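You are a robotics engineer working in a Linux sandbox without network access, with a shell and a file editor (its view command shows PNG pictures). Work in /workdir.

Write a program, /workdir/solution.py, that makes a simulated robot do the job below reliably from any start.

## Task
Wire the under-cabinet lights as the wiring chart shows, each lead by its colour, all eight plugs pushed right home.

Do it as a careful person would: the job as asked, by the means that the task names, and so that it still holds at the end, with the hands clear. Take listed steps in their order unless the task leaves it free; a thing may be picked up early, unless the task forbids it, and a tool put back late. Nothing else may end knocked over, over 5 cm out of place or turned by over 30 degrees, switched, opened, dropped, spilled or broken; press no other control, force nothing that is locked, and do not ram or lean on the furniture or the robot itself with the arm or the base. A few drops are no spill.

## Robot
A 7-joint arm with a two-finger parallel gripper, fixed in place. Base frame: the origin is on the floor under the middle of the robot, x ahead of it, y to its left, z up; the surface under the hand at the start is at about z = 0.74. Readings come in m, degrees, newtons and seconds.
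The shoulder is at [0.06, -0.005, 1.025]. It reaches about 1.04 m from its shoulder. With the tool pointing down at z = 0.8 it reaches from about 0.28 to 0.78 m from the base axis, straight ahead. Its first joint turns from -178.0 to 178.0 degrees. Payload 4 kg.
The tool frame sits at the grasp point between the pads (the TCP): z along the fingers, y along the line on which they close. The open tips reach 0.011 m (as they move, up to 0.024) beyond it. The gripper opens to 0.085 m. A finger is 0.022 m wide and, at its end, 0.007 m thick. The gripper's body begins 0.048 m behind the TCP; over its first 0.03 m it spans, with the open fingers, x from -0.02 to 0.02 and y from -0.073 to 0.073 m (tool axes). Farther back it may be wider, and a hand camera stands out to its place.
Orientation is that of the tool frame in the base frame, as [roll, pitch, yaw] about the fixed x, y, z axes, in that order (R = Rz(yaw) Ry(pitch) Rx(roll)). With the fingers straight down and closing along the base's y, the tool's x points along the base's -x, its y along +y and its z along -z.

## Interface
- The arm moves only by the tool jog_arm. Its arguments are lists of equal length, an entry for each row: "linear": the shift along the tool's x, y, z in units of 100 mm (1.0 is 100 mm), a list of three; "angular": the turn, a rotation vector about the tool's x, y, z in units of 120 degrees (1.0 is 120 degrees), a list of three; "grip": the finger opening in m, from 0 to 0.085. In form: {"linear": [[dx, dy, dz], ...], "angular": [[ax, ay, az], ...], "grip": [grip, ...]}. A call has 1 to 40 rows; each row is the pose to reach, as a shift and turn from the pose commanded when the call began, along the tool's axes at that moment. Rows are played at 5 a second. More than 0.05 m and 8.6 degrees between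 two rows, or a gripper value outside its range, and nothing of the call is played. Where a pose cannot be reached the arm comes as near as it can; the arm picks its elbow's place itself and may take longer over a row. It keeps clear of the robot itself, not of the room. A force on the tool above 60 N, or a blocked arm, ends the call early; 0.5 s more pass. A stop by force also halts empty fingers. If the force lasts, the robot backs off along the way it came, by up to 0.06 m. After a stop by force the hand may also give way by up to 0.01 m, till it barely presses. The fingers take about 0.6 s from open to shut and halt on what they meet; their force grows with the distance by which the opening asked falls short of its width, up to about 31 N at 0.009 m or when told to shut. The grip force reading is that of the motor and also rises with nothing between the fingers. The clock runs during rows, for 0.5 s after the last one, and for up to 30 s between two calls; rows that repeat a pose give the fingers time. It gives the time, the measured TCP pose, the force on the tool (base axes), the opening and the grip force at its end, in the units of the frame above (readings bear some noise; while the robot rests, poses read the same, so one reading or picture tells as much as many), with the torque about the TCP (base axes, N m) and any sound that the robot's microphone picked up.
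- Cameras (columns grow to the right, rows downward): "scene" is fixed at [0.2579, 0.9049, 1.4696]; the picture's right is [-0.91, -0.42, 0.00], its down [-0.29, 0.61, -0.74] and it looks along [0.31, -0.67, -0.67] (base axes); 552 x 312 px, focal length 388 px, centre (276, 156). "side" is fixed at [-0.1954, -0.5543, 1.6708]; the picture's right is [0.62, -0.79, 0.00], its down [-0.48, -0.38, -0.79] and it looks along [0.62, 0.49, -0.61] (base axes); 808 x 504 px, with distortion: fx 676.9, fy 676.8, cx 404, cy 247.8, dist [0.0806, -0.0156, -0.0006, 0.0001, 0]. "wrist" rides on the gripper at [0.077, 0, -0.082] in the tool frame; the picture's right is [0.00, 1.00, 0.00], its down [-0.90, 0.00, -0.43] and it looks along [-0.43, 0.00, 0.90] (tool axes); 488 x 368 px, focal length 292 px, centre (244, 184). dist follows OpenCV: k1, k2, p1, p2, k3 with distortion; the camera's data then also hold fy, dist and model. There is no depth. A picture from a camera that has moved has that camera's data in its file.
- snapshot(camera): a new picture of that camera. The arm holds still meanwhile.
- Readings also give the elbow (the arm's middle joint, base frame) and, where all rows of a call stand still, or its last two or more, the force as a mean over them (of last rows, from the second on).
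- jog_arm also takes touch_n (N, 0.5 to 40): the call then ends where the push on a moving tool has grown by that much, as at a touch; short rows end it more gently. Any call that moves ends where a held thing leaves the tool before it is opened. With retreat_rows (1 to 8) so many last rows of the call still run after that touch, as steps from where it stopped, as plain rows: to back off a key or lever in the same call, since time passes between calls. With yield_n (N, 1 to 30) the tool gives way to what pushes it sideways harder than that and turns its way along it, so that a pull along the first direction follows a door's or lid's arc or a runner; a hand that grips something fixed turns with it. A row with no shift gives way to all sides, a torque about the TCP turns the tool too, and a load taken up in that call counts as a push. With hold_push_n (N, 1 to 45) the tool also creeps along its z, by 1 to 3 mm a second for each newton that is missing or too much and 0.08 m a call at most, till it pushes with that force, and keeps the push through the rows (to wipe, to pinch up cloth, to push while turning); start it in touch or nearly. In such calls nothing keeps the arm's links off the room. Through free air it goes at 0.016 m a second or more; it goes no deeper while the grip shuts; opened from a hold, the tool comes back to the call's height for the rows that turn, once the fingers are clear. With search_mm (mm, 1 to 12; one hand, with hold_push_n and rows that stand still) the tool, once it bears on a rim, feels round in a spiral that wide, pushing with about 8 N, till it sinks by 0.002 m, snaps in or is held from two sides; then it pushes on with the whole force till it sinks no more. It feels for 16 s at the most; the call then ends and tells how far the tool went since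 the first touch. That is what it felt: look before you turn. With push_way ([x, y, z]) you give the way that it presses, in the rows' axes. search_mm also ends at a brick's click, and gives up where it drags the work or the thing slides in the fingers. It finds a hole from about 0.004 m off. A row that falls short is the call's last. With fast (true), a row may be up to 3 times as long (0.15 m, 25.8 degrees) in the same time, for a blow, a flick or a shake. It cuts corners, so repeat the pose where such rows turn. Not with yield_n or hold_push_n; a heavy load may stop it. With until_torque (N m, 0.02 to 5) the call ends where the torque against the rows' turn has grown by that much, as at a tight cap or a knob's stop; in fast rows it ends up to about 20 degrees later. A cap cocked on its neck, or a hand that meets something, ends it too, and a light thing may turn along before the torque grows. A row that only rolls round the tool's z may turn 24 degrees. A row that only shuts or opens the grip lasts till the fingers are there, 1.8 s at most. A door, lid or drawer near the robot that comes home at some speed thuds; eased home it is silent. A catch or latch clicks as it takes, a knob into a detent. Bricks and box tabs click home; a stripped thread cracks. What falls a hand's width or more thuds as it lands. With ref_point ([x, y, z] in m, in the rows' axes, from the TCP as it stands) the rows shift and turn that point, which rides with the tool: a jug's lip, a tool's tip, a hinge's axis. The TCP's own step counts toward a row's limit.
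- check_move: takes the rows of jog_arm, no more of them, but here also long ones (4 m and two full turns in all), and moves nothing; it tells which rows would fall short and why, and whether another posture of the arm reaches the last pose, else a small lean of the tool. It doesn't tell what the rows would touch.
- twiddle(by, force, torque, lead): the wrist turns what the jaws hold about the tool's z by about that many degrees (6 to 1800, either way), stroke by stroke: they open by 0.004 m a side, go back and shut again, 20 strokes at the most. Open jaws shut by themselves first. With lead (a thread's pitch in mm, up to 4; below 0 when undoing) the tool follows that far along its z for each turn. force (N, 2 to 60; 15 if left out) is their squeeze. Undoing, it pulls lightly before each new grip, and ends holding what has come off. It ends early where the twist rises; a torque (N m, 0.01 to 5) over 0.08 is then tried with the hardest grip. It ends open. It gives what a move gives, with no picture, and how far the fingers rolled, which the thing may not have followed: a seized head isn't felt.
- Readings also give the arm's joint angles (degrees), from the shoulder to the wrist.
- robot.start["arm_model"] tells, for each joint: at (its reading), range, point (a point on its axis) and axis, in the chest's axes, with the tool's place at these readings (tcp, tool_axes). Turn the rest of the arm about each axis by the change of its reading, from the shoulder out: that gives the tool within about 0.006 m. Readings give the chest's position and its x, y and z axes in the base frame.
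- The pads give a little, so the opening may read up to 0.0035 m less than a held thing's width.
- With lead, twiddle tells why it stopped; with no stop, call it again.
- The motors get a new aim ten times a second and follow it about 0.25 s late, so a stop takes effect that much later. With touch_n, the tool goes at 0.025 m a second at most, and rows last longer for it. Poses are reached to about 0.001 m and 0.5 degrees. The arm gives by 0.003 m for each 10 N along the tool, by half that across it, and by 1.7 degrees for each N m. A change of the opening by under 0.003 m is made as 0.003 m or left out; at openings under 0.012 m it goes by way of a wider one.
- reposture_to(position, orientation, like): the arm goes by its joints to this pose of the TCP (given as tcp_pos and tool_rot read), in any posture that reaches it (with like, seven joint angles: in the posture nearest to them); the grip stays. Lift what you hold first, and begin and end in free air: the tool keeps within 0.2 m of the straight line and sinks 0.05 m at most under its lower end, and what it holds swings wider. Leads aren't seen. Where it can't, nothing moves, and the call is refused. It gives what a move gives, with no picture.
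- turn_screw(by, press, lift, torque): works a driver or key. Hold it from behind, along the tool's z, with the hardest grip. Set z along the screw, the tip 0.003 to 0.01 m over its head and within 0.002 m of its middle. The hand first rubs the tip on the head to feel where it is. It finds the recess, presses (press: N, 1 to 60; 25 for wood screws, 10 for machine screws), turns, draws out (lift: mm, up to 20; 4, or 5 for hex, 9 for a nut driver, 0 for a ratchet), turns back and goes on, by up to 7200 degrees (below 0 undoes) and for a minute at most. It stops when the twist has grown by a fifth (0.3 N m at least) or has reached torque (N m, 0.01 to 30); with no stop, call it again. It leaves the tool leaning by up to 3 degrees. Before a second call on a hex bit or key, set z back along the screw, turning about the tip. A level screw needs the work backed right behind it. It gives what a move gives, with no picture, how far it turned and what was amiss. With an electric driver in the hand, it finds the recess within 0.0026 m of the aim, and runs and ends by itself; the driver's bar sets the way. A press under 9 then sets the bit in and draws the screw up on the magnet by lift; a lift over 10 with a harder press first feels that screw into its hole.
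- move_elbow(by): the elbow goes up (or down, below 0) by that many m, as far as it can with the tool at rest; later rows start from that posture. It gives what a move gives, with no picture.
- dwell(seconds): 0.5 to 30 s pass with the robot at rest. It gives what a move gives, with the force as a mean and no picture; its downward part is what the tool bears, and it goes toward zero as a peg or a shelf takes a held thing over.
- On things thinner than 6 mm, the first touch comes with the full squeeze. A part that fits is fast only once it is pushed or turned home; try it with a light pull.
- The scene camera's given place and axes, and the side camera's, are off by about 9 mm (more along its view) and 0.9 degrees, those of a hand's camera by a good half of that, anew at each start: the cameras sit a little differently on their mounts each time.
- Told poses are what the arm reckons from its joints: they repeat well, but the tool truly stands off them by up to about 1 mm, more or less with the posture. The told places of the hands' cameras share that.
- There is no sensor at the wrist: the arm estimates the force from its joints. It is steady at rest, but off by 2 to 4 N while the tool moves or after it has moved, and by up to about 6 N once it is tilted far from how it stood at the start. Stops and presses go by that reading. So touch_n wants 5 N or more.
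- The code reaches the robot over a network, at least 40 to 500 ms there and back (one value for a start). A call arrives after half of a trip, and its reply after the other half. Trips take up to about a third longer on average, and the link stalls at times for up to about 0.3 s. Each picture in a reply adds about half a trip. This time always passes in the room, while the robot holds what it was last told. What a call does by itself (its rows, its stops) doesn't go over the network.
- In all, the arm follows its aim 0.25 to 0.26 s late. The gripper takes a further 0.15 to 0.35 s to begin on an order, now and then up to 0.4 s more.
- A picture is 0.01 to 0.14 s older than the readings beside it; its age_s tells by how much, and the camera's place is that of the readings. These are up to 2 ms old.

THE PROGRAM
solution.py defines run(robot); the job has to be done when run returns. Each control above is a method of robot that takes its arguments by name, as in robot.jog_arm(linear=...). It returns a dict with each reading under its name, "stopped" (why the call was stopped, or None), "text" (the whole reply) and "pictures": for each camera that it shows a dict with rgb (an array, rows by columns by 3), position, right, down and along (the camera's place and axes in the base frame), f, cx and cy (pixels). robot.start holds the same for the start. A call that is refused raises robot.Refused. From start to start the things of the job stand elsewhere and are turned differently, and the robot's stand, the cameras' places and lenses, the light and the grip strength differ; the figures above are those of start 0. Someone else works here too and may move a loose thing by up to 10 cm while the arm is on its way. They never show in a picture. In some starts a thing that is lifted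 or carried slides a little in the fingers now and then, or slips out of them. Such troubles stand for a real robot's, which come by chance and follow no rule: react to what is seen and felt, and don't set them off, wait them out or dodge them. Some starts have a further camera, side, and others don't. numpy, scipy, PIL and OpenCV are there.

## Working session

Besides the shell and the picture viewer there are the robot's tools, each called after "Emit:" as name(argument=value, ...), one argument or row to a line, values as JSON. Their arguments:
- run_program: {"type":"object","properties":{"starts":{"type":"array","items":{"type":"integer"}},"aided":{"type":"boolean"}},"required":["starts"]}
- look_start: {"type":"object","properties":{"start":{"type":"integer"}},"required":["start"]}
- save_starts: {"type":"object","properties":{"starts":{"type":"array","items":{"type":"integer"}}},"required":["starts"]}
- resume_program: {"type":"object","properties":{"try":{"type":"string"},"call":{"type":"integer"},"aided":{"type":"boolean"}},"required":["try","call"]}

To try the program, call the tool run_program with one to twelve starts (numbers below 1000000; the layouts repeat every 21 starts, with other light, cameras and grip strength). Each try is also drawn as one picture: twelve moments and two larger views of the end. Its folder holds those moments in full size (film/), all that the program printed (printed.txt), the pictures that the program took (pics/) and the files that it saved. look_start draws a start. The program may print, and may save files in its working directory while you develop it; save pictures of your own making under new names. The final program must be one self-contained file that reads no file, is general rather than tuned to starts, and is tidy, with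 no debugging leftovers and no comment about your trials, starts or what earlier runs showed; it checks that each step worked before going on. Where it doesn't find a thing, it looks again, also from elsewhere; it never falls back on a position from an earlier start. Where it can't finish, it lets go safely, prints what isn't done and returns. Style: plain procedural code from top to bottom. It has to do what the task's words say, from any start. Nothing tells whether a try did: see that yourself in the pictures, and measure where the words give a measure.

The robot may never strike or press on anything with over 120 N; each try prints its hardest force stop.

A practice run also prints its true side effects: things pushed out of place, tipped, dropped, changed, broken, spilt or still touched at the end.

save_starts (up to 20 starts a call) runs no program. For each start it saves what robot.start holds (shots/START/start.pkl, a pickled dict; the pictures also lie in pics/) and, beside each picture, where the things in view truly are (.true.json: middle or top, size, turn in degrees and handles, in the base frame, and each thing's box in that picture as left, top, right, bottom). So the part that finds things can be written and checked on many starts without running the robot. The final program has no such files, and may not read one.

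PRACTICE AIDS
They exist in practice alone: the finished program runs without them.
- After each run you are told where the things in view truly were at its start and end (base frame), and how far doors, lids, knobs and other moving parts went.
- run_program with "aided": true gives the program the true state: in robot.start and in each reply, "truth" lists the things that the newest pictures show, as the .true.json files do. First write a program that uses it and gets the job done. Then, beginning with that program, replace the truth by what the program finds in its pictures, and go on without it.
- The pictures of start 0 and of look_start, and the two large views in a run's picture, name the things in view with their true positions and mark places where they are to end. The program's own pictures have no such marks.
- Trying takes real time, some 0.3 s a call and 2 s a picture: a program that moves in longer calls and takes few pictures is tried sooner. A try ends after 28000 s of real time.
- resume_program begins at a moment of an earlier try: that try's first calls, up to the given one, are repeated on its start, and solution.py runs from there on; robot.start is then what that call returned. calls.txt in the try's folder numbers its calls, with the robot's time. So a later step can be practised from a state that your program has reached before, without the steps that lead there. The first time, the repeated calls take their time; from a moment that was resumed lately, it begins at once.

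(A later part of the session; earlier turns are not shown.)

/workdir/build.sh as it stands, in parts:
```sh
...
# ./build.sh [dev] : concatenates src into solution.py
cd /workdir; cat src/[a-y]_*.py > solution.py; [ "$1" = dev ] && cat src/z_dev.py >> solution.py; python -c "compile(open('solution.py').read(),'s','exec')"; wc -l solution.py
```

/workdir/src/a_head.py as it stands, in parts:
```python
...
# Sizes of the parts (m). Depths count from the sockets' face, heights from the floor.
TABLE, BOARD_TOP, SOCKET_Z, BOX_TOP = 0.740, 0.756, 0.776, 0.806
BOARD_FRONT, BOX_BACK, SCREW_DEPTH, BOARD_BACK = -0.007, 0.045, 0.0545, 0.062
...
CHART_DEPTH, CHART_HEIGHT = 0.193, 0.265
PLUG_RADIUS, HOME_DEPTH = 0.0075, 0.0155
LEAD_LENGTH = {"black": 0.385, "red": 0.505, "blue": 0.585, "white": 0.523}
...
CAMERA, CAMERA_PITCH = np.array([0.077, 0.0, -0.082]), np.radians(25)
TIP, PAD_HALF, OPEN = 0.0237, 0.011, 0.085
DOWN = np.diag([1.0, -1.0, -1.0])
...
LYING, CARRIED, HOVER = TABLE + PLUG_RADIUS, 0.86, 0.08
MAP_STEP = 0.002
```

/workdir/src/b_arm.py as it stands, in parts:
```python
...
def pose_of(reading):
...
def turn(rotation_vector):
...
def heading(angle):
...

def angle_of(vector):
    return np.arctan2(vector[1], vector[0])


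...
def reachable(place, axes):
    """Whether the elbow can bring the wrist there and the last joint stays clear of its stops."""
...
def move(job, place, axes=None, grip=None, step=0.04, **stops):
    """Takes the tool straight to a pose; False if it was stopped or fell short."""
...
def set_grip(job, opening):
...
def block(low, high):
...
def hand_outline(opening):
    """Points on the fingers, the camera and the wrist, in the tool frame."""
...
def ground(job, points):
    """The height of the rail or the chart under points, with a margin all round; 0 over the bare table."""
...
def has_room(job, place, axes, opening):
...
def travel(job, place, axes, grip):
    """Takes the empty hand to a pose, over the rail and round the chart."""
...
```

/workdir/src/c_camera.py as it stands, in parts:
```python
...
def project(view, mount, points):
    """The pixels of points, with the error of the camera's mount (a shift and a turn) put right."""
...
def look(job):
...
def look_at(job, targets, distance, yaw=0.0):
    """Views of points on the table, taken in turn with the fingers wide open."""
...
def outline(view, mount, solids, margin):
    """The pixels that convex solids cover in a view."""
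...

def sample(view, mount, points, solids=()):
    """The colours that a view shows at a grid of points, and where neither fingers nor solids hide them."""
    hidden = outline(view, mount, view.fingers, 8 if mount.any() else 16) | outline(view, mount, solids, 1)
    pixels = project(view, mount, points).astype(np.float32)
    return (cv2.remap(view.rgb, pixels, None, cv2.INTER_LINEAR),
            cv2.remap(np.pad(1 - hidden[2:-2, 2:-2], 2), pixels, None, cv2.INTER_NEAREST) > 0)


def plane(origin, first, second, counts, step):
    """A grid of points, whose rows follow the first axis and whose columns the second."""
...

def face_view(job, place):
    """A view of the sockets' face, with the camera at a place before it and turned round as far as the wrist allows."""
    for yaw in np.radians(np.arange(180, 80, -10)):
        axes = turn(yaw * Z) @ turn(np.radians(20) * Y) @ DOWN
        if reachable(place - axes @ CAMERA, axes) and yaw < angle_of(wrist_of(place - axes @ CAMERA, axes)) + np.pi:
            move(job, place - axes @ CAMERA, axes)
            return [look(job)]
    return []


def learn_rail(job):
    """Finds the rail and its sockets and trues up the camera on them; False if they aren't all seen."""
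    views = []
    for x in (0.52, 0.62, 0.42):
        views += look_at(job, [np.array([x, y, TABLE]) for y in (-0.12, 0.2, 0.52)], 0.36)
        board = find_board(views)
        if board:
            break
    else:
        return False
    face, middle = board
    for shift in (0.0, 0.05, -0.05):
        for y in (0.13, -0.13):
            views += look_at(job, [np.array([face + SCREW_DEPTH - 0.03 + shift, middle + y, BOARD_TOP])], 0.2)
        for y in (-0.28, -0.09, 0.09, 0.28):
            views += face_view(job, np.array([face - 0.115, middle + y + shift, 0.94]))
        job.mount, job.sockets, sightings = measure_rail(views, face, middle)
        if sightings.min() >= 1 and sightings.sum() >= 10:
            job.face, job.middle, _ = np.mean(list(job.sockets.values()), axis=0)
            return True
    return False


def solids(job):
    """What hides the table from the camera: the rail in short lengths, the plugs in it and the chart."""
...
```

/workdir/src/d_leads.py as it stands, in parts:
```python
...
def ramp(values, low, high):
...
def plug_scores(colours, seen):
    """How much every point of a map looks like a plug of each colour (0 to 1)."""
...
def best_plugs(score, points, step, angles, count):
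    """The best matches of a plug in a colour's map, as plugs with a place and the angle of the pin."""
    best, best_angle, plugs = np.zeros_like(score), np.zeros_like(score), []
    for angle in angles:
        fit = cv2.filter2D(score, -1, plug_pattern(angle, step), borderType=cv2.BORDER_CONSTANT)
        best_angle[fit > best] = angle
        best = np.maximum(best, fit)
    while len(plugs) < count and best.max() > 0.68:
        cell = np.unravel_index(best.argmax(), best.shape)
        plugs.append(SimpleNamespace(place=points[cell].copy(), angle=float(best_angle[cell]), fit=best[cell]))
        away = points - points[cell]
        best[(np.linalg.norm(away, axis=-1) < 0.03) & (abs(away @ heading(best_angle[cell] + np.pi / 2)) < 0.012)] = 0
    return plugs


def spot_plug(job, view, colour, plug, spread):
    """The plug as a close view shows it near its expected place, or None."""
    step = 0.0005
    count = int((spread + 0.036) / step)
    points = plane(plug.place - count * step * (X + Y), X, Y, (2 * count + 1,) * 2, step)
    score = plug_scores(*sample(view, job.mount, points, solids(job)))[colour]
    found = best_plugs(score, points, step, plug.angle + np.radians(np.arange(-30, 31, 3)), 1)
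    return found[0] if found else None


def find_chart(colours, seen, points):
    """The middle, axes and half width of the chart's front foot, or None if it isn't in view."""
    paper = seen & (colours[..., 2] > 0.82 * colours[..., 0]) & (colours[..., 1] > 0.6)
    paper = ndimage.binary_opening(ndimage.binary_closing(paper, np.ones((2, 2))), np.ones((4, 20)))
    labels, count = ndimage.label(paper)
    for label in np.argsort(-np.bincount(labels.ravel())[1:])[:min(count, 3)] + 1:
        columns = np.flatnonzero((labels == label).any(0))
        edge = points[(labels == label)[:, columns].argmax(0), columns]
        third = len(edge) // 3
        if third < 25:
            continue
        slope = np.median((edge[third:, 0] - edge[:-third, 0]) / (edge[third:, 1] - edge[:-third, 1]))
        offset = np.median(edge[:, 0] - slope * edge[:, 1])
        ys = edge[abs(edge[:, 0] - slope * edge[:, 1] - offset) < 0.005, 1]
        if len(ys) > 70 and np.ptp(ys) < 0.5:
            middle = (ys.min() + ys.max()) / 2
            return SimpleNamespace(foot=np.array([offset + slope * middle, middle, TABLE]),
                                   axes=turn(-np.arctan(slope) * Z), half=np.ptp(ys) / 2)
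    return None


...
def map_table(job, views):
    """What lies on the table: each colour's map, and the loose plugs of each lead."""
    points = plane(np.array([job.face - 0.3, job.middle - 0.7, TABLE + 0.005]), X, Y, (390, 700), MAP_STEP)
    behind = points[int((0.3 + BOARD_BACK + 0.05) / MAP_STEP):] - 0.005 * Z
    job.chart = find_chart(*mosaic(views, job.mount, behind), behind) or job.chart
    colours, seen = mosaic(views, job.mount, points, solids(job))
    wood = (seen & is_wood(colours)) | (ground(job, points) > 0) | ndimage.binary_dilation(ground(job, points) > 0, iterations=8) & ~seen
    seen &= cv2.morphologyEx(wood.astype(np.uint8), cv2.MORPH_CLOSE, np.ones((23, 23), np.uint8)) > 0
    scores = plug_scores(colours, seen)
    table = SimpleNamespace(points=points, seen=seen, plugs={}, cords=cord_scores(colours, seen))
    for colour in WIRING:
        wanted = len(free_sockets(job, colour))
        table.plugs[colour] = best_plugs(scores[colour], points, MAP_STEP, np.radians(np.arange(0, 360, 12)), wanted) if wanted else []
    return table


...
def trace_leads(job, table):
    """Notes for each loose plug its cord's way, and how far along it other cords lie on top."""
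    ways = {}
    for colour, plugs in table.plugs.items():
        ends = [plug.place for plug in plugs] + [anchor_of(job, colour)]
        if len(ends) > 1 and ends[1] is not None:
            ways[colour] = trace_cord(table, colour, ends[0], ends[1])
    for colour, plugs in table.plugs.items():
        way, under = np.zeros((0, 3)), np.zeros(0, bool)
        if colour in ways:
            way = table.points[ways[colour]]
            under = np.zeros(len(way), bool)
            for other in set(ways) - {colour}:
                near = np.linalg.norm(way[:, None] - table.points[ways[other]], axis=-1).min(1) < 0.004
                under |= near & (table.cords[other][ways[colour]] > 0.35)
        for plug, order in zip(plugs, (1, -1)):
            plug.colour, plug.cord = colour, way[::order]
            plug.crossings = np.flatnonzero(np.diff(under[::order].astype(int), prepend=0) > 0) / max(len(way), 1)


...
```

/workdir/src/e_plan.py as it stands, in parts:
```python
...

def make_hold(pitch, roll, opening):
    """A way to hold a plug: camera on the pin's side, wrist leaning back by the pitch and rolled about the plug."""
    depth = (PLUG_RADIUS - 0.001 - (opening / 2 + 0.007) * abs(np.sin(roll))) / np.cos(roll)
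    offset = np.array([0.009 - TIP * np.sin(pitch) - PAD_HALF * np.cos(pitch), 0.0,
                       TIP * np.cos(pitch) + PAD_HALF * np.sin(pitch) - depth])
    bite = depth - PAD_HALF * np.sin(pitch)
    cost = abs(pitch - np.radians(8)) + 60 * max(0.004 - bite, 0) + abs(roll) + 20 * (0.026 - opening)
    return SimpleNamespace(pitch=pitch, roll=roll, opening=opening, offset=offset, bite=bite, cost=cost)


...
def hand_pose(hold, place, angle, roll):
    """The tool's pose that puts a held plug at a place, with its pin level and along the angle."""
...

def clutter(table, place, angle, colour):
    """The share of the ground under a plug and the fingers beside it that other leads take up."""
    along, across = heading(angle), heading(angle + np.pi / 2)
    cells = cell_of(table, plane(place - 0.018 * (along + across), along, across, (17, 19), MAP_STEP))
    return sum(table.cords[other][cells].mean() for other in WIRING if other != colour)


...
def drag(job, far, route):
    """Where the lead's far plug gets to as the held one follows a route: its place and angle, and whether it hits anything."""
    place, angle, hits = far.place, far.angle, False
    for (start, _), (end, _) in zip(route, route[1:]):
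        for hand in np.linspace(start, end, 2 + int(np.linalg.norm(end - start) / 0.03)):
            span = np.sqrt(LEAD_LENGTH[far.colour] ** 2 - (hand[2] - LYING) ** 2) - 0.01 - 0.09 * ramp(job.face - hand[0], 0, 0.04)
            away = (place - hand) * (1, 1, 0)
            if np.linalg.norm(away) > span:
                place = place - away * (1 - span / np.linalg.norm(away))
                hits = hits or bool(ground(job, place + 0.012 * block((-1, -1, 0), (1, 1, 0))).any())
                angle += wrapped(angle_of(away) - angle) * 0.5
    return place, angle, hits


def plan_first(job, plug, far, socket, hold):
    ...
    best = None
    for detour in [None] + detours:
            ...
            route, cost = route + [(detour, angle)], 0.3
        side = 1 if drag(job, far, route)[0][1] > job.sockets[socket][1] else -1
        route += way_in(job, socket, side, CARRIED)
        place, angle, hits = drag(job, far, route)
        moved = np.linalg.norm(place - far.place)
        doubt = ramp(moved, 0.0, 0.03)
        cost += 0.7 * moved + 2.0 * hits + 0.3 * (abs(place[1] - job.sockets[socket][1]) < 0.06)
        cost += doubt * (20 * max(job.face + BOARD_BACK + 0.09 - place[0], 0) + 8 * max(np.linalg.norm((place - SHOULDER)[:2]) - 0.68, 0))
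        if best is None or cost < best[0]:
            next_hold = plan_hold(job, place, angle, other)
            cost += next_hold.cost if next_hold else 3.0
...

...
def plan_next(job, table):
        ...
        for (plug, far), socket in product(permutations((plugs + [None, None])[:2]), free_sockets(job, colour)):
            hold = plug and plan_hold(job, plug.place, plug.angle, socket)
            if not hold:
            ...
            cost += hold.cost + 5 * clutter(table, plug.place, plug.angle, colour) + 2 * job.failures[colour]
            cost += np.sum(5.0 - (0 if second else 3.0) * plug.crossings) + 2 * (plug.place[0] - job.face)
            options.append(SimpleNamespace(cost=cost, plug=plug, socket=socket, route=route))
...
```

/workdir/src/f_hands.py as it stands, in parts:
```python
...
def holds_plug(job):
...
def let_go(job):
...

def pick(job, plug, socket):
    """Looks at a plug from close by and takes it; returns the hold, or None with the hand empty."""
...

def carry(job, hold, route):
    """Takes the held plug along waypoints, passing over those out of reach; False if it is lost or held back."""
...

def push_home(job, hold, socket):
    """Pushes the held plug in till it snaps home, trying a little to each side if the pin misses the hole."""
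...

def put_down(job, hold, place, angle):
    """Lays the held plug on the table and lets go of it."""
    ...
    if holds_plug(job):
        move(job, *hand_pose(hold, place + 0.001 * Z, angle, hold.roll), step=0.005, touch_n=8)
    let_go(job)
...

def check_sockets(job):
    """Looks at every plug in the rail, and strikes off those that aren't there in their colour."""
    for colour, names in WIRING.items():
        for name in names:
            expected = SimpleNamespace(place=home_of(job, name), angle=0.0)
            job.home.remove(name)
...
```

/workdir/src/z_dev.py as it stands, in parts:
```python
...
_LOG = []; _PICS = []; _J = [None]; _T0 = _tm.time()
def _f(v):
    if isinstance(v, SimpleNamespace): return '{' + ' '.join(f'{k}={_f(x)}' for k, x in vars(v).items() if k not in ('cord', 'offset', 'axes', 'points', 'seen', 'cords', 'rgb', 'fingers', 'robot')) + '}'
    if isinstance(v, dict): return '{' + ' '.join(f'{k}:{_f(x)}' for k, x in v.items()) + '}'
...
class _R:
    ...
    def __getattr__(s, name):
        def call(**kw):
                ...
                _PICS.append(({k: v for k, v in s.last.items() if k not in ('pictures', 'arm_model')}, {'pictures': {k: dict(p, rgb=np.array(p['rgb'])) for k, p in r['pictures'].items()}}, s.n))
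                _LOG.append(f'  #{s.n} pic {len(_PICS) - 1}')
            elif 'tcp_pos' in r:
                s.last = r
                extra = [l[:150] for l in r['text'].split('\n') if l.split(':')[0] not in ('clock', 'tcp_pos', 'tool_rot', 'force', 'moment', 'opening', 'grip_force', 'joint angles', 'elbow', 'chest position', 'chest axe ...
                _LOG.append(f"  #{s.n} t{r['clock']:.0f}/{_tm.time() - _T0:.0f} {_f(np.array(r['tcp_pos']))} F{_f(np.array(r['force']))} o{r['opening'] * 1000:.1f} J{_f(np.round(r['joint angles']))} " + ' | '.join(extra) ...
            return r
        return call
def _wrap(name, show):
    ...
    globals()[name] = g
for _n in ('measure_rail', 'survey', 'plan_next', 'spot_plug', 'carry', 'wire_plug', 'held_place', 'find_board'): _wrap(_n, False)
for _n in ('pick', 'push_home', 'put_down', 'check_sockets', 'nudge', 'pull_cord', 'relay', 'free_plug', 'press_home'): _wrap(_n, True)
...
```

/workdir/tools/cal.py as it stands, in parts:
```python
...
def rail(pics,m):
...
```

View /workdir/v/a.png

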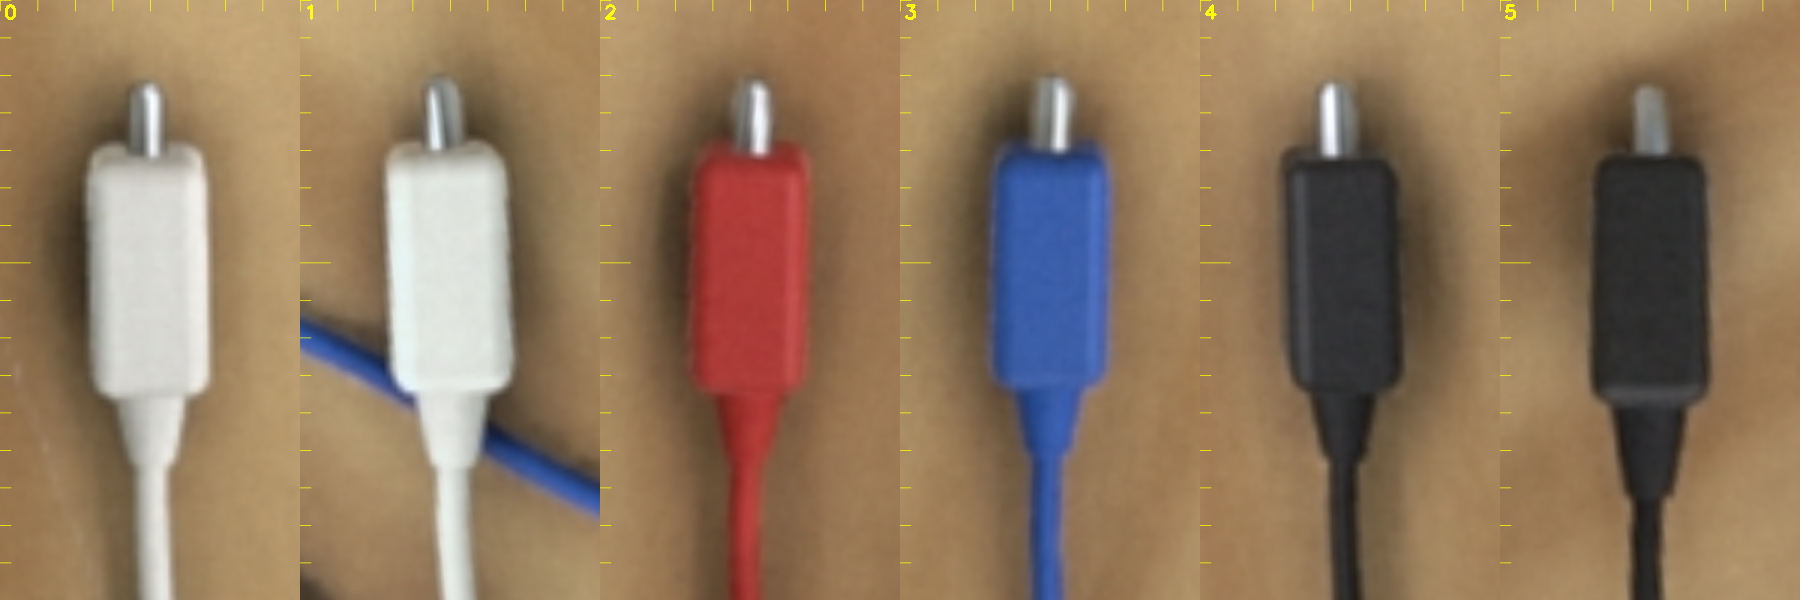

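```bash
cd /workdir
python - <<'E'
import re
s=open('src/a_head.py').read()
s=s.replace("TABLE, BOARD_TOP, SOCKET_Z, BOX_TOP = 0.740, 0.756, 0.776, 0.806","TABLE, BOARD_TOP, SOCKET_Z, BOX_TOP = 0.740, 0.756, 0.7755, 0.806")
s=s.replace("PLUG_RADIUS, HOME_DEPTH = 0.0075, 0.0155","PLUG_RADIUS, PLUG_HALF = 0.0075, 0.015")
open('src/a_head.py','w').write(s)

s=open('src/b_arm.py').read()
s=s.replace('''def angle_of(''','''def frame_of(angle, tilt, roll):
    """A plug's axes: x along its pin, which points along the angle and dips by the tilt."""
    return turn(angle * Z) @ turn(tilt * Y) @ turn(roll * X)


def angle_of(''')
open('src/b_arm.py','w').write(s)

s=open('src/c_camera.py').read()
a=s.index('def face_view'); b=s.index('def learn_rail')
s=s[:a]+'''def face_view(job, place):
    """A view of the sockets' face, with the camera at a place before it and turned round as far as the wrist allows."""
    for yaw in np.radians((180, 170, -170, 160, -160, 150, -150)):
        axes = turn(yaw * Z) @ turn(np.radians(20) * Y) @ DOWN
        if reachable(place - axes @ CAMERA, axes):
            move(job, place - axes @ CAMERA, axes)
            return [look(job)]
    return []


'''+s[b:]
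s=s.replace('''        for y in (0.13, -0.13):
            views += look_at(job, [np.array([face + SCREW_DEPTH - 0.03 + shift, middle + y, BOARD_TOP])], 0.2)
        for y in (-0.28, -0.09, 0.09, 0.28):
            views += face_view(job, np.array([face - 0.115, middle + y + shift, 0.94]))
''','''        for y in (0.28, 0.07, -0.07, -0.28):
            views += face_view(job, np.array([face - 0.115, middle + y + shift, 0.94]))
        views += look_at(job, [np.array([face + 0.025 + shift, middle + y, BOARD_TOP]) for y in (0.13, -0.13)], 0.2)
''')
s=s.replace('''def sample(view, mount, points, solids=()):
    """The colours that a view shows at a grid of points, and where neither fingers nor solids hide them."""
    hidden = outline(view, mount, view.fingers, 8 if mount.any() else 16) | outline(view, mount, solids, 1)
    pixels = project(view, mount, points).astype(np.float32)
''','''def sample(view, mount, points, solids=()):
    """The colours that a view shows at a grid of points, and where neither fingers nor solids hide them."""
    hidden = outline(view, mount, view.fingers, 8 if mount.any() else 16) | outline(view, mount, solids, 1)
    pixels = project(view, mount, points).astype(np.float32)
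''')
open('src/c_camera.py','w').write(s)

s=open('src/d_leads.py').read()
s=s.replace("plugs.append(SimpleNamespace(place=points[cell].copy(), angle=float(best_angle[cell]), fit=best[cell]))","plugs.append(SimpleNamespace(place=points[cell].copy(), angle=float(best_angle[cell]), tilt=0.0))")
a=s.index('def spot_plug'); b=s.index('def find_chart')
s=s[:a]+'''def silhouette(view, mount, pixels, pose, blur):
    """How far pixels are covered by a plug at a pose (x, y, z, angle, tilt, roll): its rounded body and the cord's sleeve."""
    frame = frame_of(*pose[3:])
    rear, front = project(view, mount, pose[:3] + np.outer((-0.01, 0.01), frame[:, 0]))
    ways = angle_of(front - rear) + np.radians(np.arange(0, 360, 10))
    normals = np.array([np.cos(ways), np.sin(ways)])
    scale = view.f / ((pose[:3] - view.place) @ view.axes[:, 2])
    outside = np.inf
    for centres, radii in ((block((-0.012, -0.0045, -0.0045), (0.012, 0.0045, 0.0045)), np.full(8, 0.003)),
                           (np.outer((-0.015, -0.025), X), np.array([0.0047, 0.0028]))):
        extent = (project(view, mount, pose[:3] + centres @ frame.T) @ normals + scale * radii[:, None]).max(0)
        outside = np.minimum(outside, (pixels @ normals - extent).max(-1))
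    return ramp(-outside, -blur, blur)


def measure_plug(job, views, plug):
    """The plug's place, angle and tilt in space, fitted to two close views; None if they don't show it near the expected place."""
    step, count = 0.0007, 85
    points = plane(plug.place - count * step * (X + Y), X, Y, (2 * count + 1,) * 2, step)
    shown, matrix, sums = [], np.zeros((3, 3)), np.zeros(3)
    for view in views:
        colours, seen = sample(view, job.mount, points, solids(job))
        score = plug_scores(colours, seen)[plug.colour]
        found = best_plugs(score, points, step, plug.angle + np.radians(np.arange(-42, 43, 6)), 1)
        if not found:
            return None
        near = seen & (np.linalg.norm(points - found[0].place, axis=-1) < 0.03)
        near &= abs((points - found[0].place) @ heading(found[0].angle + np.pi / 2)) < 0.016
        shown.append((view, project(view, job.mount, points[near]), score[near]))
        ray = found[0].place - view.place - view.axes @ job.mount[:3]
        across = np.eye(3) - np.outer(ray, ray) / (ray @ ray)
        matrix, sums = matrix + across, sums + across @ found[0].place

    def residual(pose, blur):
        return np.concatenate([silhouette(view, job.mount, pixels, pose, blur) - score for view, pixels, score in shown])

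    pose = np.r_[np.linalg.solve(matrix, sums), found[0].angle, 0.0, 0.2]
    for blur in (4.0, 1.5):
        pose = least_squares(residual, pose, args=(blur,), x_scale=(0.001,) * 3 + (0.05,) * 3, ftol=1e-4, max_nfev=25).x
    if not TABLE + 0.003 < pose[2] < TABLE + 0.04 or abs(pose[4]) > np.radians(60):
        return None
    return SimpleNamespace(colour=plug.colour, place=pose[:3], angle=pose[3], tilt=pose[4])


'''+s[b:]
s=s.replace('''    points = plane(np.array([job.face - 0.3, job.middle - 0.7, TABLE + 0.005]), X, Y, (390, 700), MAP_STEP)
    behind = points[int((0.3 + BOARD_BACK + 0.05) / MAP_STEP):] - 0.005 * Z
''','''    points = plane(np.array([job.face - 0.3, job.middle - 0.7, LYING]), X, Y, (390, 700), MAP_STEP)
    behind = points[int((0.3 + BOARD_BACK + 0.05) / MAP_STEP):] - PLUG_RADIUS * Z
''')
s=s.replace('''                near = np.linalg.norm(way[:, None] - table.points[ways[other]], axis=-1).min(1) < 0.004
''','''                near = np.linalg.norm(way[:, None] - table.points[ways[other]], axis=-1).min(1) < 0.004
                for plug in table.plugs[other]:
                    near |= np.linalg.norm(way - plug.place, axis=-1) < 0.017
''')
open('src/d_leads.py','w').write(s)

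s=open('src/e_plan.py').read()
a=s.index('def make_hold'); b=s.index('def clutter')
s=s[:a]+'''def make_hold(plug, pitch, roll, opening):
    """A way to take a plug, with the camera on the pin's side, the wrist leaning back by the pitch and rolled about it.

    The bite is how far the fingertips reach past the plug's axis before the table stops them."""
    frame = frame_of(plug.angle, plug.tilt, roll)
    axes = frame @ turn(-pitch * Y) @ DOWN
    place = plug.place - 0.0025 * frame[:, 0] - (TIP - BITE) * axes[:, 2]
    lowest = (place + hand_outline(opening) @ axes.T)[:, 2].min()
    back = max(TABLE + 0.0008 - lowest, 0) / -axes[2, 2]
    place = place - back * axes[:, 2]
    cost = abs(pitch - np.radians(8)) + abs(roll) + 20 * (0.026 - opening) + 60 * max(0.004 - BITE + back, 0)
    return SimpleNamespace(pitch=pitch, opening=opening, place=place, axes=axes, frame=frame,
                           offset=(place - plug.place) @ frame, bite=BITE - back, cost=cost)


def carry_pose(hold, place, angle):
    """The tool's pose that puts a held plug at a place with its pin along the angle; None if out of reach.

    It is rolled about the plug, and high up also tilted, no more than the arm's reach asks for."""
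    tilts = (0, -20, -40, -60, -80) if place[2] > 1.05 else (0,)
    for tilt, roll in product(np.radians(tilts), np.radians((0, 6, -6, 12, -12, 18, -18, 25, -25))):
        frame = frame_of(angle, tilt, roll)
        pose = place + frame @ hold.offset, frame @ turn(-hold.pitch * Y) @ DOWN
        if reachable(*pose):
            return pose
    return None


def home_of(job, socket):
    return job.sockets[socket] - PLUG_HALF * X


def plan_hold(job, plug, socket):
    """A good hold that takes a plug where it lies and also brings it to its socket, or None."""
    for roll, opening, pitch in product(np.radians((0, 5, -5, 10, -10)), (0.026, 0.021), np.radians((8, 15, 2))):
        hold = make_hold(plug, pitch, roll, opening)
        if fits(job, hold, socket):
            return hold
    holds = (make_hold(plug, pitch, roll, 0.021) for pitch, roll in product(np.radians((22, 29)), np.radians((0, 6, -6, 12, -12))))
    return next((hold for hold in holds if fits(job, hold, socket)), None)


def fits(job, hold, socket):
    return (hold.bite > 0.001 and reachable(hold.place, hold.axes) and reachable(hold.place + HOVER * Z, hold.axes)
            and has_room(job, hold.place, hold.axes, hold.opening)
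            and all(carry_pose(hold, home_of(job, socket) - back * X, 0.0) for back in (0.0, 0.025)))


'''+s[b:]
s=s.replace('''    """Where the lead's far plug gets to as the held one follows a route: its place and angle, and whether it hits anything."""
    place, angle, hits = far.place, far.angle, False''','''    """Where the lead's far plug gets to as the held one follows a route, and how often it rubs on the rail or the chart."""
    place, angle, hits = far.place, far.angle, 0''')
s=s.replace("hits = hits or bool(ground(job, place + 0.012 * block((-1, -1, 0), (1, 1, 0))).any())","hits += ground(job, place + 0.012 * block((-1, -1, 0), (1, 1, 0))).any()")
s=s.replace("    return place, angle, hits\n","""    tilt = np.radians(25) * ramp(-np.linalg.norm(place - route[-1][0]), -0.35, -0.22)
    return SimpleNamespace(place=place + 0.015 * np.sin(tilt) * Z, angle=angle, tilt=tilt), hits
""")
s=s.replace("side = 1 if drag(job, far, route)[0][1] > job.sockets[socket][1] else -1","side = 1 if drag(job, far, route)[0].place[1] > job.sockets[socket][1] else -1")
s=s.replace('''        place, angle, hits = drag(job, far, route)
        moved''','''        left, hits = drag(job, far, route)
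        place = left.place
        moved''')
s=s.replace("moved = np.linalg.norm(place - far.place)","moved = np.linalg.norm((place - far.place)[:2])")
s=s.replace("2.0 * hits","0.5 * hits + left.tilt").replace("plan_hold(job, place, angle, other)","plan_hold(job, left, other)")
s=s.replace("hold = plug and plan_hold(job, plug.place, plug.angle, socket)","hold = plug and plan_hold(job, plug, socket)")
s=s.replace("+ 2 * (plug.place[0] - job.face)","+ (0 if second else 12) * (np.mean([end.place[0] for end in plugs]) - job.face)")
open('src/e_plan.py','w').write(s)
s=open('src/a_head.py').read()
s=s.replace("TIP, PAD_HALF, OPEN = 0.0237, 0.011, 0.085","TIP, PAD_HALF, BITE, OPEN = 0.0237, 0.011, 0.008, 0.085")
open('src/a_head.py','w').write(s)

s=open('src/f_hands.py').read()
a=s.index('def pick('); b=s.index('def carry(')
s=s[:a]+'''def close_views(job, plug, socket):
    """Two close views of a plug, one from beside it and one from where the hand will come down."""
    hold = plan_hold(job, plug, socket)
    above, views = hold.place + HOVER * Z, []
    along, across = heading(plug.angle), heading(plug.angle + np.pi / 2)
    for roll, side in product(np.radians((10, 25, 0, 40)), (1, -1)):
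        axes = turn(-side * roll * along) @ hold.axes
        place = above + 0.12 * side * across - 0.02 * along + hold.axes @ CAMERA - axes @ CAMERA
        if reachable(place, axes) and has_room(job, place - 0.005 * Z, axes, 0.05):
            travel(job, place, axes, 0.05)
            views.append(look(job))
            break
    travel(job, above, hold.axes, 0.05)
    return views + [look(job)]


def pick(job, plug, socket):
    """Measures a plug from close by and takes it; returns the hold, or None with the hand empty."""
    views = close_views(job, plug, socket)
    plug = measure_plug(job, views, plug) if len(views) > 1 else None
    hold = plug and plan_hold(job, plug, socket)
    if not hold:
        return None
    move(job, hold.place + 0.025 * Z, hold.axes, hold.opening, step=0.02)
    move(job, hold.place, hold.axes, step=0.005, touch_n=10)
    if job.place[2] - hold.place[2] < hold.bite:
        hold.offset = ((job.place - plug.place) @ hold.frame) * (1, 0, 1)
        set_grip(job, 0.0)
        if holds_plug(job):
            hold.view = look(job)
            return hold
    let_go(job)
    return None


'''+s[b:]
a=s.index('def push_home('); b=s.index('def put_down(')
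s=s[:a]+'''def push(job, goal):
    """Pushes the held plug on from 14 mm before its goal and eases off again; tells how it ended."""
    aim, unloaded, outcome = -0.014, job.reading["force"][0], None
    for stride in (0.012,) + (0.005,) * 8:
        move(job, job.place + stride * X, step=0.003)
        aim, depth, force = aim + stride, (job.place - goal)[0], unloaded - job.reading["force"][0]
        if "snap" in job.reading["text"]:
            outcome = "home"
        elif not holds_plug(job) or force > 42:
            outcome = "jammed"
        elif depth < -0.0075 and force > 12:
            outcome = "missed"
        if outcome:
            break
    move(job, job.place + (depth - aim) * X, step=0.006)
    return outcome


def push_home(job, hold, socket):
    """Pushes the held plug in till it snaps home, trying a little to each side if the pin misses the hole."""
    for left, up in ((0, 0), (0, 1), (0, -1), (1, 0), (-1, 0)):
        goal, axes = carry_pose(hold, home_of(job, socket) + 0.0035 * (left * Y + up * Z), 0.0)
        move(job, goal - 0.02 * X, axes, step=0.015)
        look(job)
        move(job, goal - 0.014 * X, axes, step=0.005)
        outcome = push(job, goal)
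        if outcome == "home":
            return True
        move(job, job.place - 0.014 * X, step=0.005)
        if outcome != "missed":
            break
    return False


'''+s[b:]
s=s.replace("move(job, *hand_pose(hold, place + 0.001 * Z, angle, hold.roll), step=0.005, touch_n=8)","move(job, job.place - 0.02 * Z, step=0.005, touch_n=8)")
a=s.index('def check_sockets')
s=s[:a]+'''def check_sockets(job):
    """Looks at every plug in the rail, and strikes off those that aren't there in their colour."""
    look_at(job, [np.array([job.face - 0.01, job.middle + y, SOCKET_Z]) for y in (0.29, 0.0, -0.29)], 0.22)

'''
open('src/f_hands.py','w').write(s)

s=open('src/z_dev.py').read()
s=s.replace("'spot_plug', ","'measure_plug', 'push', ").replace("'offset', 'axes',","'axes', 'frame', 'view',")
s=s.replace('''                _LOG.append(f'  #{s.n} pic {len(_PICS) - 1}')
''','''                _LOG.append(f'  #{s.n} pic {len(_PICS) - 1}')
                tr = r.get('truth'); _PICS[-1][1]['truth'] = tr
                if tr and s.last['tcp_pos'][2] < 0.87:
                    near = [t for t in tr if 'plug' in t['name'] and np.linalg.norm(np.array(t['centre']) - s.last['tcp_pos']) < 0.11]
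                    t = min(near, key=lambda t: np.linalg.norm(np.array(t['centre']) - s.last['tcp_pos']), default=None)
                    if t: _LOG.append(f"  true {t['name']} {t['centre']} tilt {t.get('tilt')} yaw {t.get('yaw')} {t.get('foot_top_z')} in hand {_f((np.array(t['centre']) - s.last['tcp_pos']) @ pose_of(s.last)[1])}")
''')
open('src/z_dev.py','w').write(s)
E
./build.sh dev; python tools/t5.py
```

```text
926 solution.py
0 black [0.64 0.22 0.75] IN 2.49 [array([ 0.7 , -0.2 ,  0.98])] 1.7 0.5
1 white [ 0.73 -0.14  0.75] COFFEE 3.11 [array([ 0.67, -0.14,  0.86])] 1.6 0.8
3 red [0.62 0.38 0.75] A 2.42 [] 1.4 0.3
7 black [0.58 0.17 0.75] OUT 2.56 [array([ 0.64, -0.  ,  0.86])] 1.6 0.7
8 white [0.71 0.38 0.75] C 5.38 [] 1.7 0.5
10 white [0.56 0.31 0.75] C 2.35 [] 1.6 0.6
13 red [ 0.63 -0.1   0.75] RANGE 5.56 [] 1.6 0.6
15 red [ 0.62 -0.31  0.75] RANGE 2.31 [] 1.6 0.8
17 black [0.56 0.07 0.75] IN 2.48 [] 1.7 0.9
18 red [0.63 0.   0.75] RANGE 2.64 [array([ 0.7 , -0.15,  0.86])] 1.6 0.5
20 white [ 0.63 -0.19  0.75] C 1.93 [] 1.7 0.7
```

Emit:
run_program(
  starts=[36,1,7],
  aided=true,
)

```text
start 36: the program ran to its end; ended at 424 s after 305 calls; force stops 0; side effects: none; picture: runs/010_start36/film.png
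truly, at the start (base frame, m): black lead middle [0.658, 0.283, 0.743]; black plug middle [0.68, 0.475, 0.747], turned -104.0 degrees; black plug middle [0.636, 0.092, 0.747], turned -132.0 degrees; red lead middle [0.624, -0.052, 0.743]; red plug middle [0.628, 0.2, 0.747], turned -125.0 degrees; red plug middle [0.62, -0.305, 0.747], turned -134.0 degrees; blue lead middle [0.72, 0.254, 0.743]; blue plug middle [0.698, 0.545, 0.747], turned -86.0 degrees; blue plug middle [0.74, -0.037, 0.747], turned -99.0 degrees; white lead middle [0.752, 0.113, 0.743]; white plug middle [0.753, 0.376, 0.747], turned 88.0 degrees; white plug middle [0.75, -0.15, 0.747], turned 95.0 degrees
truly, at the end (base frame, m): black lead middle [0.407, 0.308, 0.758]; black plug middle [0.505, 0.228, 0.774], turned 90.0 degrees; black plug middle [0.505, 0.375, 0.774], turned -1.0 degrees; red lead middle [0.407, 0.074, 0.753]; red plug middle [0.505, 0.176, 0.774], turned 179.0 degrees; red plug middle [0.505, -0.075, 0.774], turned 163.0 degrees; blue lead middle [0.49, 0.247, 0.779]; blue plug middle [0.598, 0.019, 0.76], turned 92.0 degrees; blue plug middle [0.505, 0.505, 0.774], turned -125.0 degrees; white lead middle [0.386, -0.047, 0.752]; white plug middle [0.505, 0.072, 0.774], turned -58.0 degrees; white plug middle [0.505, -0.205, 0.774], turned -174.0 degrees; wiring chart middle [0.899, 0.135, 0.873], turned -86.0 degrees
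Not done: no plug is home in B.
{'black': 0, 'red': 0, 'blue': 4, 'white': 0} real 623s

start 1: the program ran to its end; ended at 588 s after 415 calls; force stops 0; side effects: none; picture: runs/010_start1/film.png
truly, at the start (base frame, m): black lead middle [0.626, 0.31, 0.744]; black plug middle [0.611, 0.497, 0.747], turned -89.0 degrees; black plug middle [0.555, 0.146, 0.748], turned -135.0 degrees; red lead middle [0.617, 0.15, 0.743]; red plug middle [0.575, 0.398, 0.747], turned 114.0 degrees; red plug middle [0.66, -0.099, 0.747], turned -101.0 degrees; blue lead middle [0.636, 0.295, 0.744]; blue plug middle [0.654, 0.586, 0.747], turned -29.0 degrees; blue plug middle [0.58, 0.008, 0.747], turned -123.0 degrees; white lead middle [0.716, 0.12, 0.743]; white plug middle [0.697, 0.382, 0.747], turned -82.0 degrees; white plug middle [0.734, -0.142, 0.747], turned -88.0 degrees
truly, at the end (base frame, m): black lead middle [0.442, 0.325, 0.79]; black plug middle [0.454, 0.475, 0.775], turned 90.0 degrees; black plug middle [0.537, 0.172, 0.791], turned 42.0 degrees; red lead middle [0.434, 0.169, 0.775]; red plug middle [0.455, 0.276, 0.774], turned 33.0 degrees; red plug middle [0.455, 0.025, 0.774], turned -178.0 degrees; blue lead middle [0.423, 0.385, 0.782]; blue plug middle [0.518, 0.222, 0.805], turned 0.0 degrees; blue plug middle [0.455, 0.605, 0.774], turned -93.0 degrees; white lead middle [0.378, 0.058, 0.756]; white plug middle [0.455, 0.172, 0.774], turned -46.0 degrees; white plug middle [0.454, -0.105, 0.774], turned -146.0 degrees
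Not done: no plug is home in IN, B.
{'black': 0, 'red': 1, 'blue': 4, 'white': 1} real 1004s

start 7: the program ran to its end; ended at 291 s after 218 calls; force stops 0; side effects: none; picture: runs/010_start7/film.png
truly, at the start (base frame, m): black lead middle [0.609, 0.365, 0.743]; black plug middle [0.635, 0.556, 0.747], turned -103.0 degrees; black plug middle [0.583, 0.174, 0.747], turned -128.0 degrees; red lead middle [0.61, 0.155, 0.743]; red plug middle [0.631, 0.407, 0.747], turned -145.0 degrees; red plug middle [0.589, -0.097, 0.747], turned 140.0 degrees; blue lead middle [0.679, 0.373, 0.743]; blue plug middle [0.75, 0.657, 0.747], turned 98.0 degrees; blue plug middle [0.587, 0.097, 0.748], turned -116.0 degrees; white lead middle [0.736, 0.219, 0.745]; white plug middle [0.679, 0.472, 0.748], turned -82.0 degrees; white plug middle [0.781, -0.035, 0.747], turned 162.0 degrees
truly, at the end (base frame, m): black lead middle [0.356, 0.456, 0.757]; black plug middle [0.455, 0.378, 0.774], turned 90.0 degrees; black plug middle [0.455, 0.525, 0.774], turned 68.0 degrees; red lead middle [0.504, 0.14, 0.767]; red plug middle [0.54, 0.327, 0.748], turned 0.0 degrees; red plug middle [0.455, 0.075, 0.774], turned 158.0 degrees; blue lead middle [0.549, 0.402, 0.743]; blue plug middle [0.545, 0.696, 0.747], turned -76.0 degrees; blue plug middle [0.54, 0.109, 0.748], turned -93.0 degrees; white lead middle [0.522, 0.138, 0.767]; white plug middle [0.561, 0.387, 0.749], turned 174.0 degrees; white plug middle [0.454, -0.054, 0.774], turned -81.0 degrees
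Not done: no plug is home in SINK, A, B, C.
{'black': 0, 'red': 0, 'blue': 0, 'white': 2} real 548s
```

```bash
cd /workdir
cat > tools/sum.sh <<'E'
#!/bin/sh
# compact story of a run
grep -v "^  #" $1/log.txt | grep -v "< survey\|measure_rail\|find_board\|^> push_home\|< wire_plug\|< push_home\|< carry True\|^> pick\|< put_down\|< check" | sed -e 's/route=.*//' -e 's/colour=//; s/crossings=()//; s/plug={place=//; s/ tilt=0.000//; s/> put_down.*/> put_down/; s/ place=([^)]*) offset/ offset/' | cut -c1-170
E
chmod +x tools/sum.sh; tools/sum.sh runs/010_start36 | head -70
```

```text
< plan_next {cost=2.164 (0.6191,-0.3019,0.7475) angle=4.817 red } socket=RANGE 
  true red plug [0.62, -0.305, 0.747] tilt 90 yaw -134.0 [0.74, 0.755] in hand (-0.0051,-0.0006,0.0989)
< measure_plug {red place=(0.6198,-0.3044,0.7481) angle=4.698 tilt=0.014}
  true red plug [0.619, -0.305, 0.748] tilt 90 yaw 45.0 [0.74, 0.755] in hand (0.0026,0.0003,0.0179)
< pick {pitch=0.140 opening=0.026 offset=(-0.0045,0,0.0168) bite=0.006 cost=0.000}
  true red plug [0.484, -0.074, 0.775] tilt 91 yaw 174.0 [0.767, 0.782] in hand (0.0022,-0.0008,0.018)
< push home
< plan_next {cost=-1.982 (0.6271,0.2141,0.7475) angle=1.676 red } socket=A 
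  true red plug [0.629, 0.212, 0.747] tilt 90 yaw 7.0 [0.74, 0.755] in hand (-0.0111,0.0021,0.0979)
< measure_plug {red place=(0.6296,0.2122,0.7487) angle=1.586 tilt=0.003}
  true red plug [0.629, 0.212, 0.748] tilt 90 yaw -27.0 [0.74, 0.755] in hand (0.002,-0.0002,0.0184)
< pick {pitch=0.140 opening=0.026 offset=(-0.0047,0,0.0171) bite=0.006 cost=0.000}
  true red plug [0.484, 0.176, 0.774] tilt 90 yaw 82.0 [0.766, 0.782] in hand (0.0021,-0.0004,0.0188)
< push home
< plan_next {cost=2.510 (0.6351,0.0881,0.7475) angle=4.608 black } socket=OUT 
  true red plug [0.505, 0.176, 0.774] tilt 90 yaw -179.0 [0.766, 0.782] in hand (-0.0567,0.0481,0.057)
  true black plug [0.636, 0.092, 0.747] tilt 90 yaw -160.0 [0.74, 0.755] in hand (-0.0127,-0.0008,0.0982)
< measure_plug {black place=(0.6362,0.092,0.749) angle=4.596 tilt=-0.026}
  true black plug [0.636, 0.092, 0.748] tilt 90 yaw -47.0 [0.74, 0.755] in hand (0.0025,0,0.0196)
< pick {pitch=0.140 opening=0.026 offset=(-0.0051,0,0.018) bite=0.006 cost=0.000}
  true black plug [0.483, 0.375, 0.774] tilt 88 yaw 4.0 [0.766, 0.782] in hand (0.0024,0,0.0199)
< push home
< plan_next {cost=-1.923 (0.6851,0.2841,0.7475) angle=0.209 black } socket=IN 
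  true black plug [0.684, 0.281, 0.747] tilt 90 yaw 96.0 [0.74, 0.755] in hand (-0.0106,0.0017,0.0988)
< measure_plug {black place=(0.6845,0.2807,0.7485) angle=0.095 tilt=0.005}
  true black plug [0.684, 0.28, 0.748] tilt 90 yaw 95.0 [0.74, 0.755] in hand (0.0025,0.0004,0.0182)
< pick {pitch=0.140 opening=0.026 offset=(-0.0058,0,0.0168) bite=0.006 cost=0.000}
  true black plug [0.483, 0.228, 0.774] tilt 90 yaw 90.0 [0.767, 0.782] in hand (0.0025,0,0.0191)
< push home
< plan_next {cost=3.158 (0.7491,-0.1499,0.7475) angle=4.608 white } socket=COFFEE 
  true white plug [0.75, -0.15, 0.747] tilt 90 yaw 95.0 [0.74, 0.755] in hand (-0.0089,-0.0015,0.0978)
< measure_plug {white place=(0.7495,-0.1503,0.7502) angle=4.631 tilt=0.006}
  true white plug [0.749, -0.15, 0.748] tilt 90 yaw -76.0 [0.74, 0.755] in hand (0.0021,0.0005,0.0187)
< pick {pitch=0.140 opening=0.026 offset=(-0.005,0,0.0157) bite=0.008 cost=0.000}
  true white plug [0.483, -0.205, 0.773] tilt 90 yaw 126.0 [0.765, 0.78] in hand (0.0025,-0.0003,0.0188)
< push home
< plan_next {cost=-1.680 (0.6951,0.1881,0.7475) angle=0.838 white } socket=C 
  true white plug [0.696, 0.187, 0.748] tilt 90 yaw -134.0 [0.74, 0.755] in hand (-0.0084,0.0021,0.0978)
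< measure_plug {white place=(0.6956,0.187,0.75) angle=0.801 tilt=0.014}
  true white plug [0.695, 0.19, 0.748] tilt 90 yaw -85.0 [0.74, 0.755] in hand (0.0018,-0.0004,0.021)
< pick {pitch=0.140 opening=0.026 offset=(-0.0045,0,0.0185) bite=0.008 cost=0.000}
  true white plug [0.484, 0.072, 0.773] tilt 91 yaw -34.0 [0.765, 0.781] in hand (0.0015,0.0002,0.0217)
< push home
< plan_next {cost=2.963 (0.7391,-0.0379,0.7475) angle=5.027 blue } socket=SINK 
  true blue plug [0.74, -0.039, 0.747] tilt 90 yaw -137.0 [0.74, 0.755] in hand (-0.0061,-0.0004,0.0981)
< measure_plug {blue place=(0.7403,-0.0384,0.7486) angle=5.091 tilt=0.022}
  true blue plug [0.741, -0.039, 0.748] tilt 90 yaw 91.0 [0.74, 0.755] in hand (0.0026,-0.0006,0.0183)
< pick {pitch=0.140 opening=0.026 offset=(-0.0044,0,0.0169) bite=0.007 cost=0.000}
  true blue plug [0.484, 0.505, 0.775] tilt 91 yaw -174.0 [0.767, 0.783] in hand (0.0018,0.0004,0.0189)
< push home
< plan_next {cost=-1.628 (0.6011,0.0181,0.7475) angle=2.932 blue } socket=B 
  true blue plug [0.598, 0.019, 0.76] tilt 84 yaw 92.0 [0.747, 0.773] in hand (-0.0037,0.0104,0.0878)
< measure_plug {blue place=(0.5968,0.0192,0.7601) angle=2.884 tilt=-0.391}
< pick None
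< plan_next {cost=0.385 (0.6011,0.0181,0.7475) angle=2.932 blue } socket=B 
  true blue plug [0.598, 0.019, 0.76] tilt 84 yaw 92.0 [0.747, 0.773] in hand (-0.0026,0.013,0.0889)
< measure_plug {blue place=(0.5967,0.0195,0.7605) angle=2.881 tilt=-0.407}
< pick None
< plan_next {cost=2.380 (0.6011,0.0181,0.7475) angle=2.932 blue } socket=B 
  true blue plug [0.598, 0.019, 0.76] tilt 84 yaw 92.0 [0.747, 0.773] in hand (-0.0042,0.0129,0.0893)
< measure_plug {blue place=(0.5965,0.0196,0.7611) angle=2.878 tilt=-0.410}
< pick None
< plan_next {cost=4.171 (0.6051,0.0181,0.7475) angle=6.074 blue } socket=B 
  true blue plug [0.598, 0.019, 0.76] tilt 84 yaw 92.0 [0.747, 0.773] in hand (-0.0067,0.0011,0.0864)
< measure_plug None
< pick None
< plan_next None
chart {foot=(0.8061,0.1321,0.74) half=0.208} failures {'black': 0, 'red': 0, 'blue': 4, 'white': 0}
```

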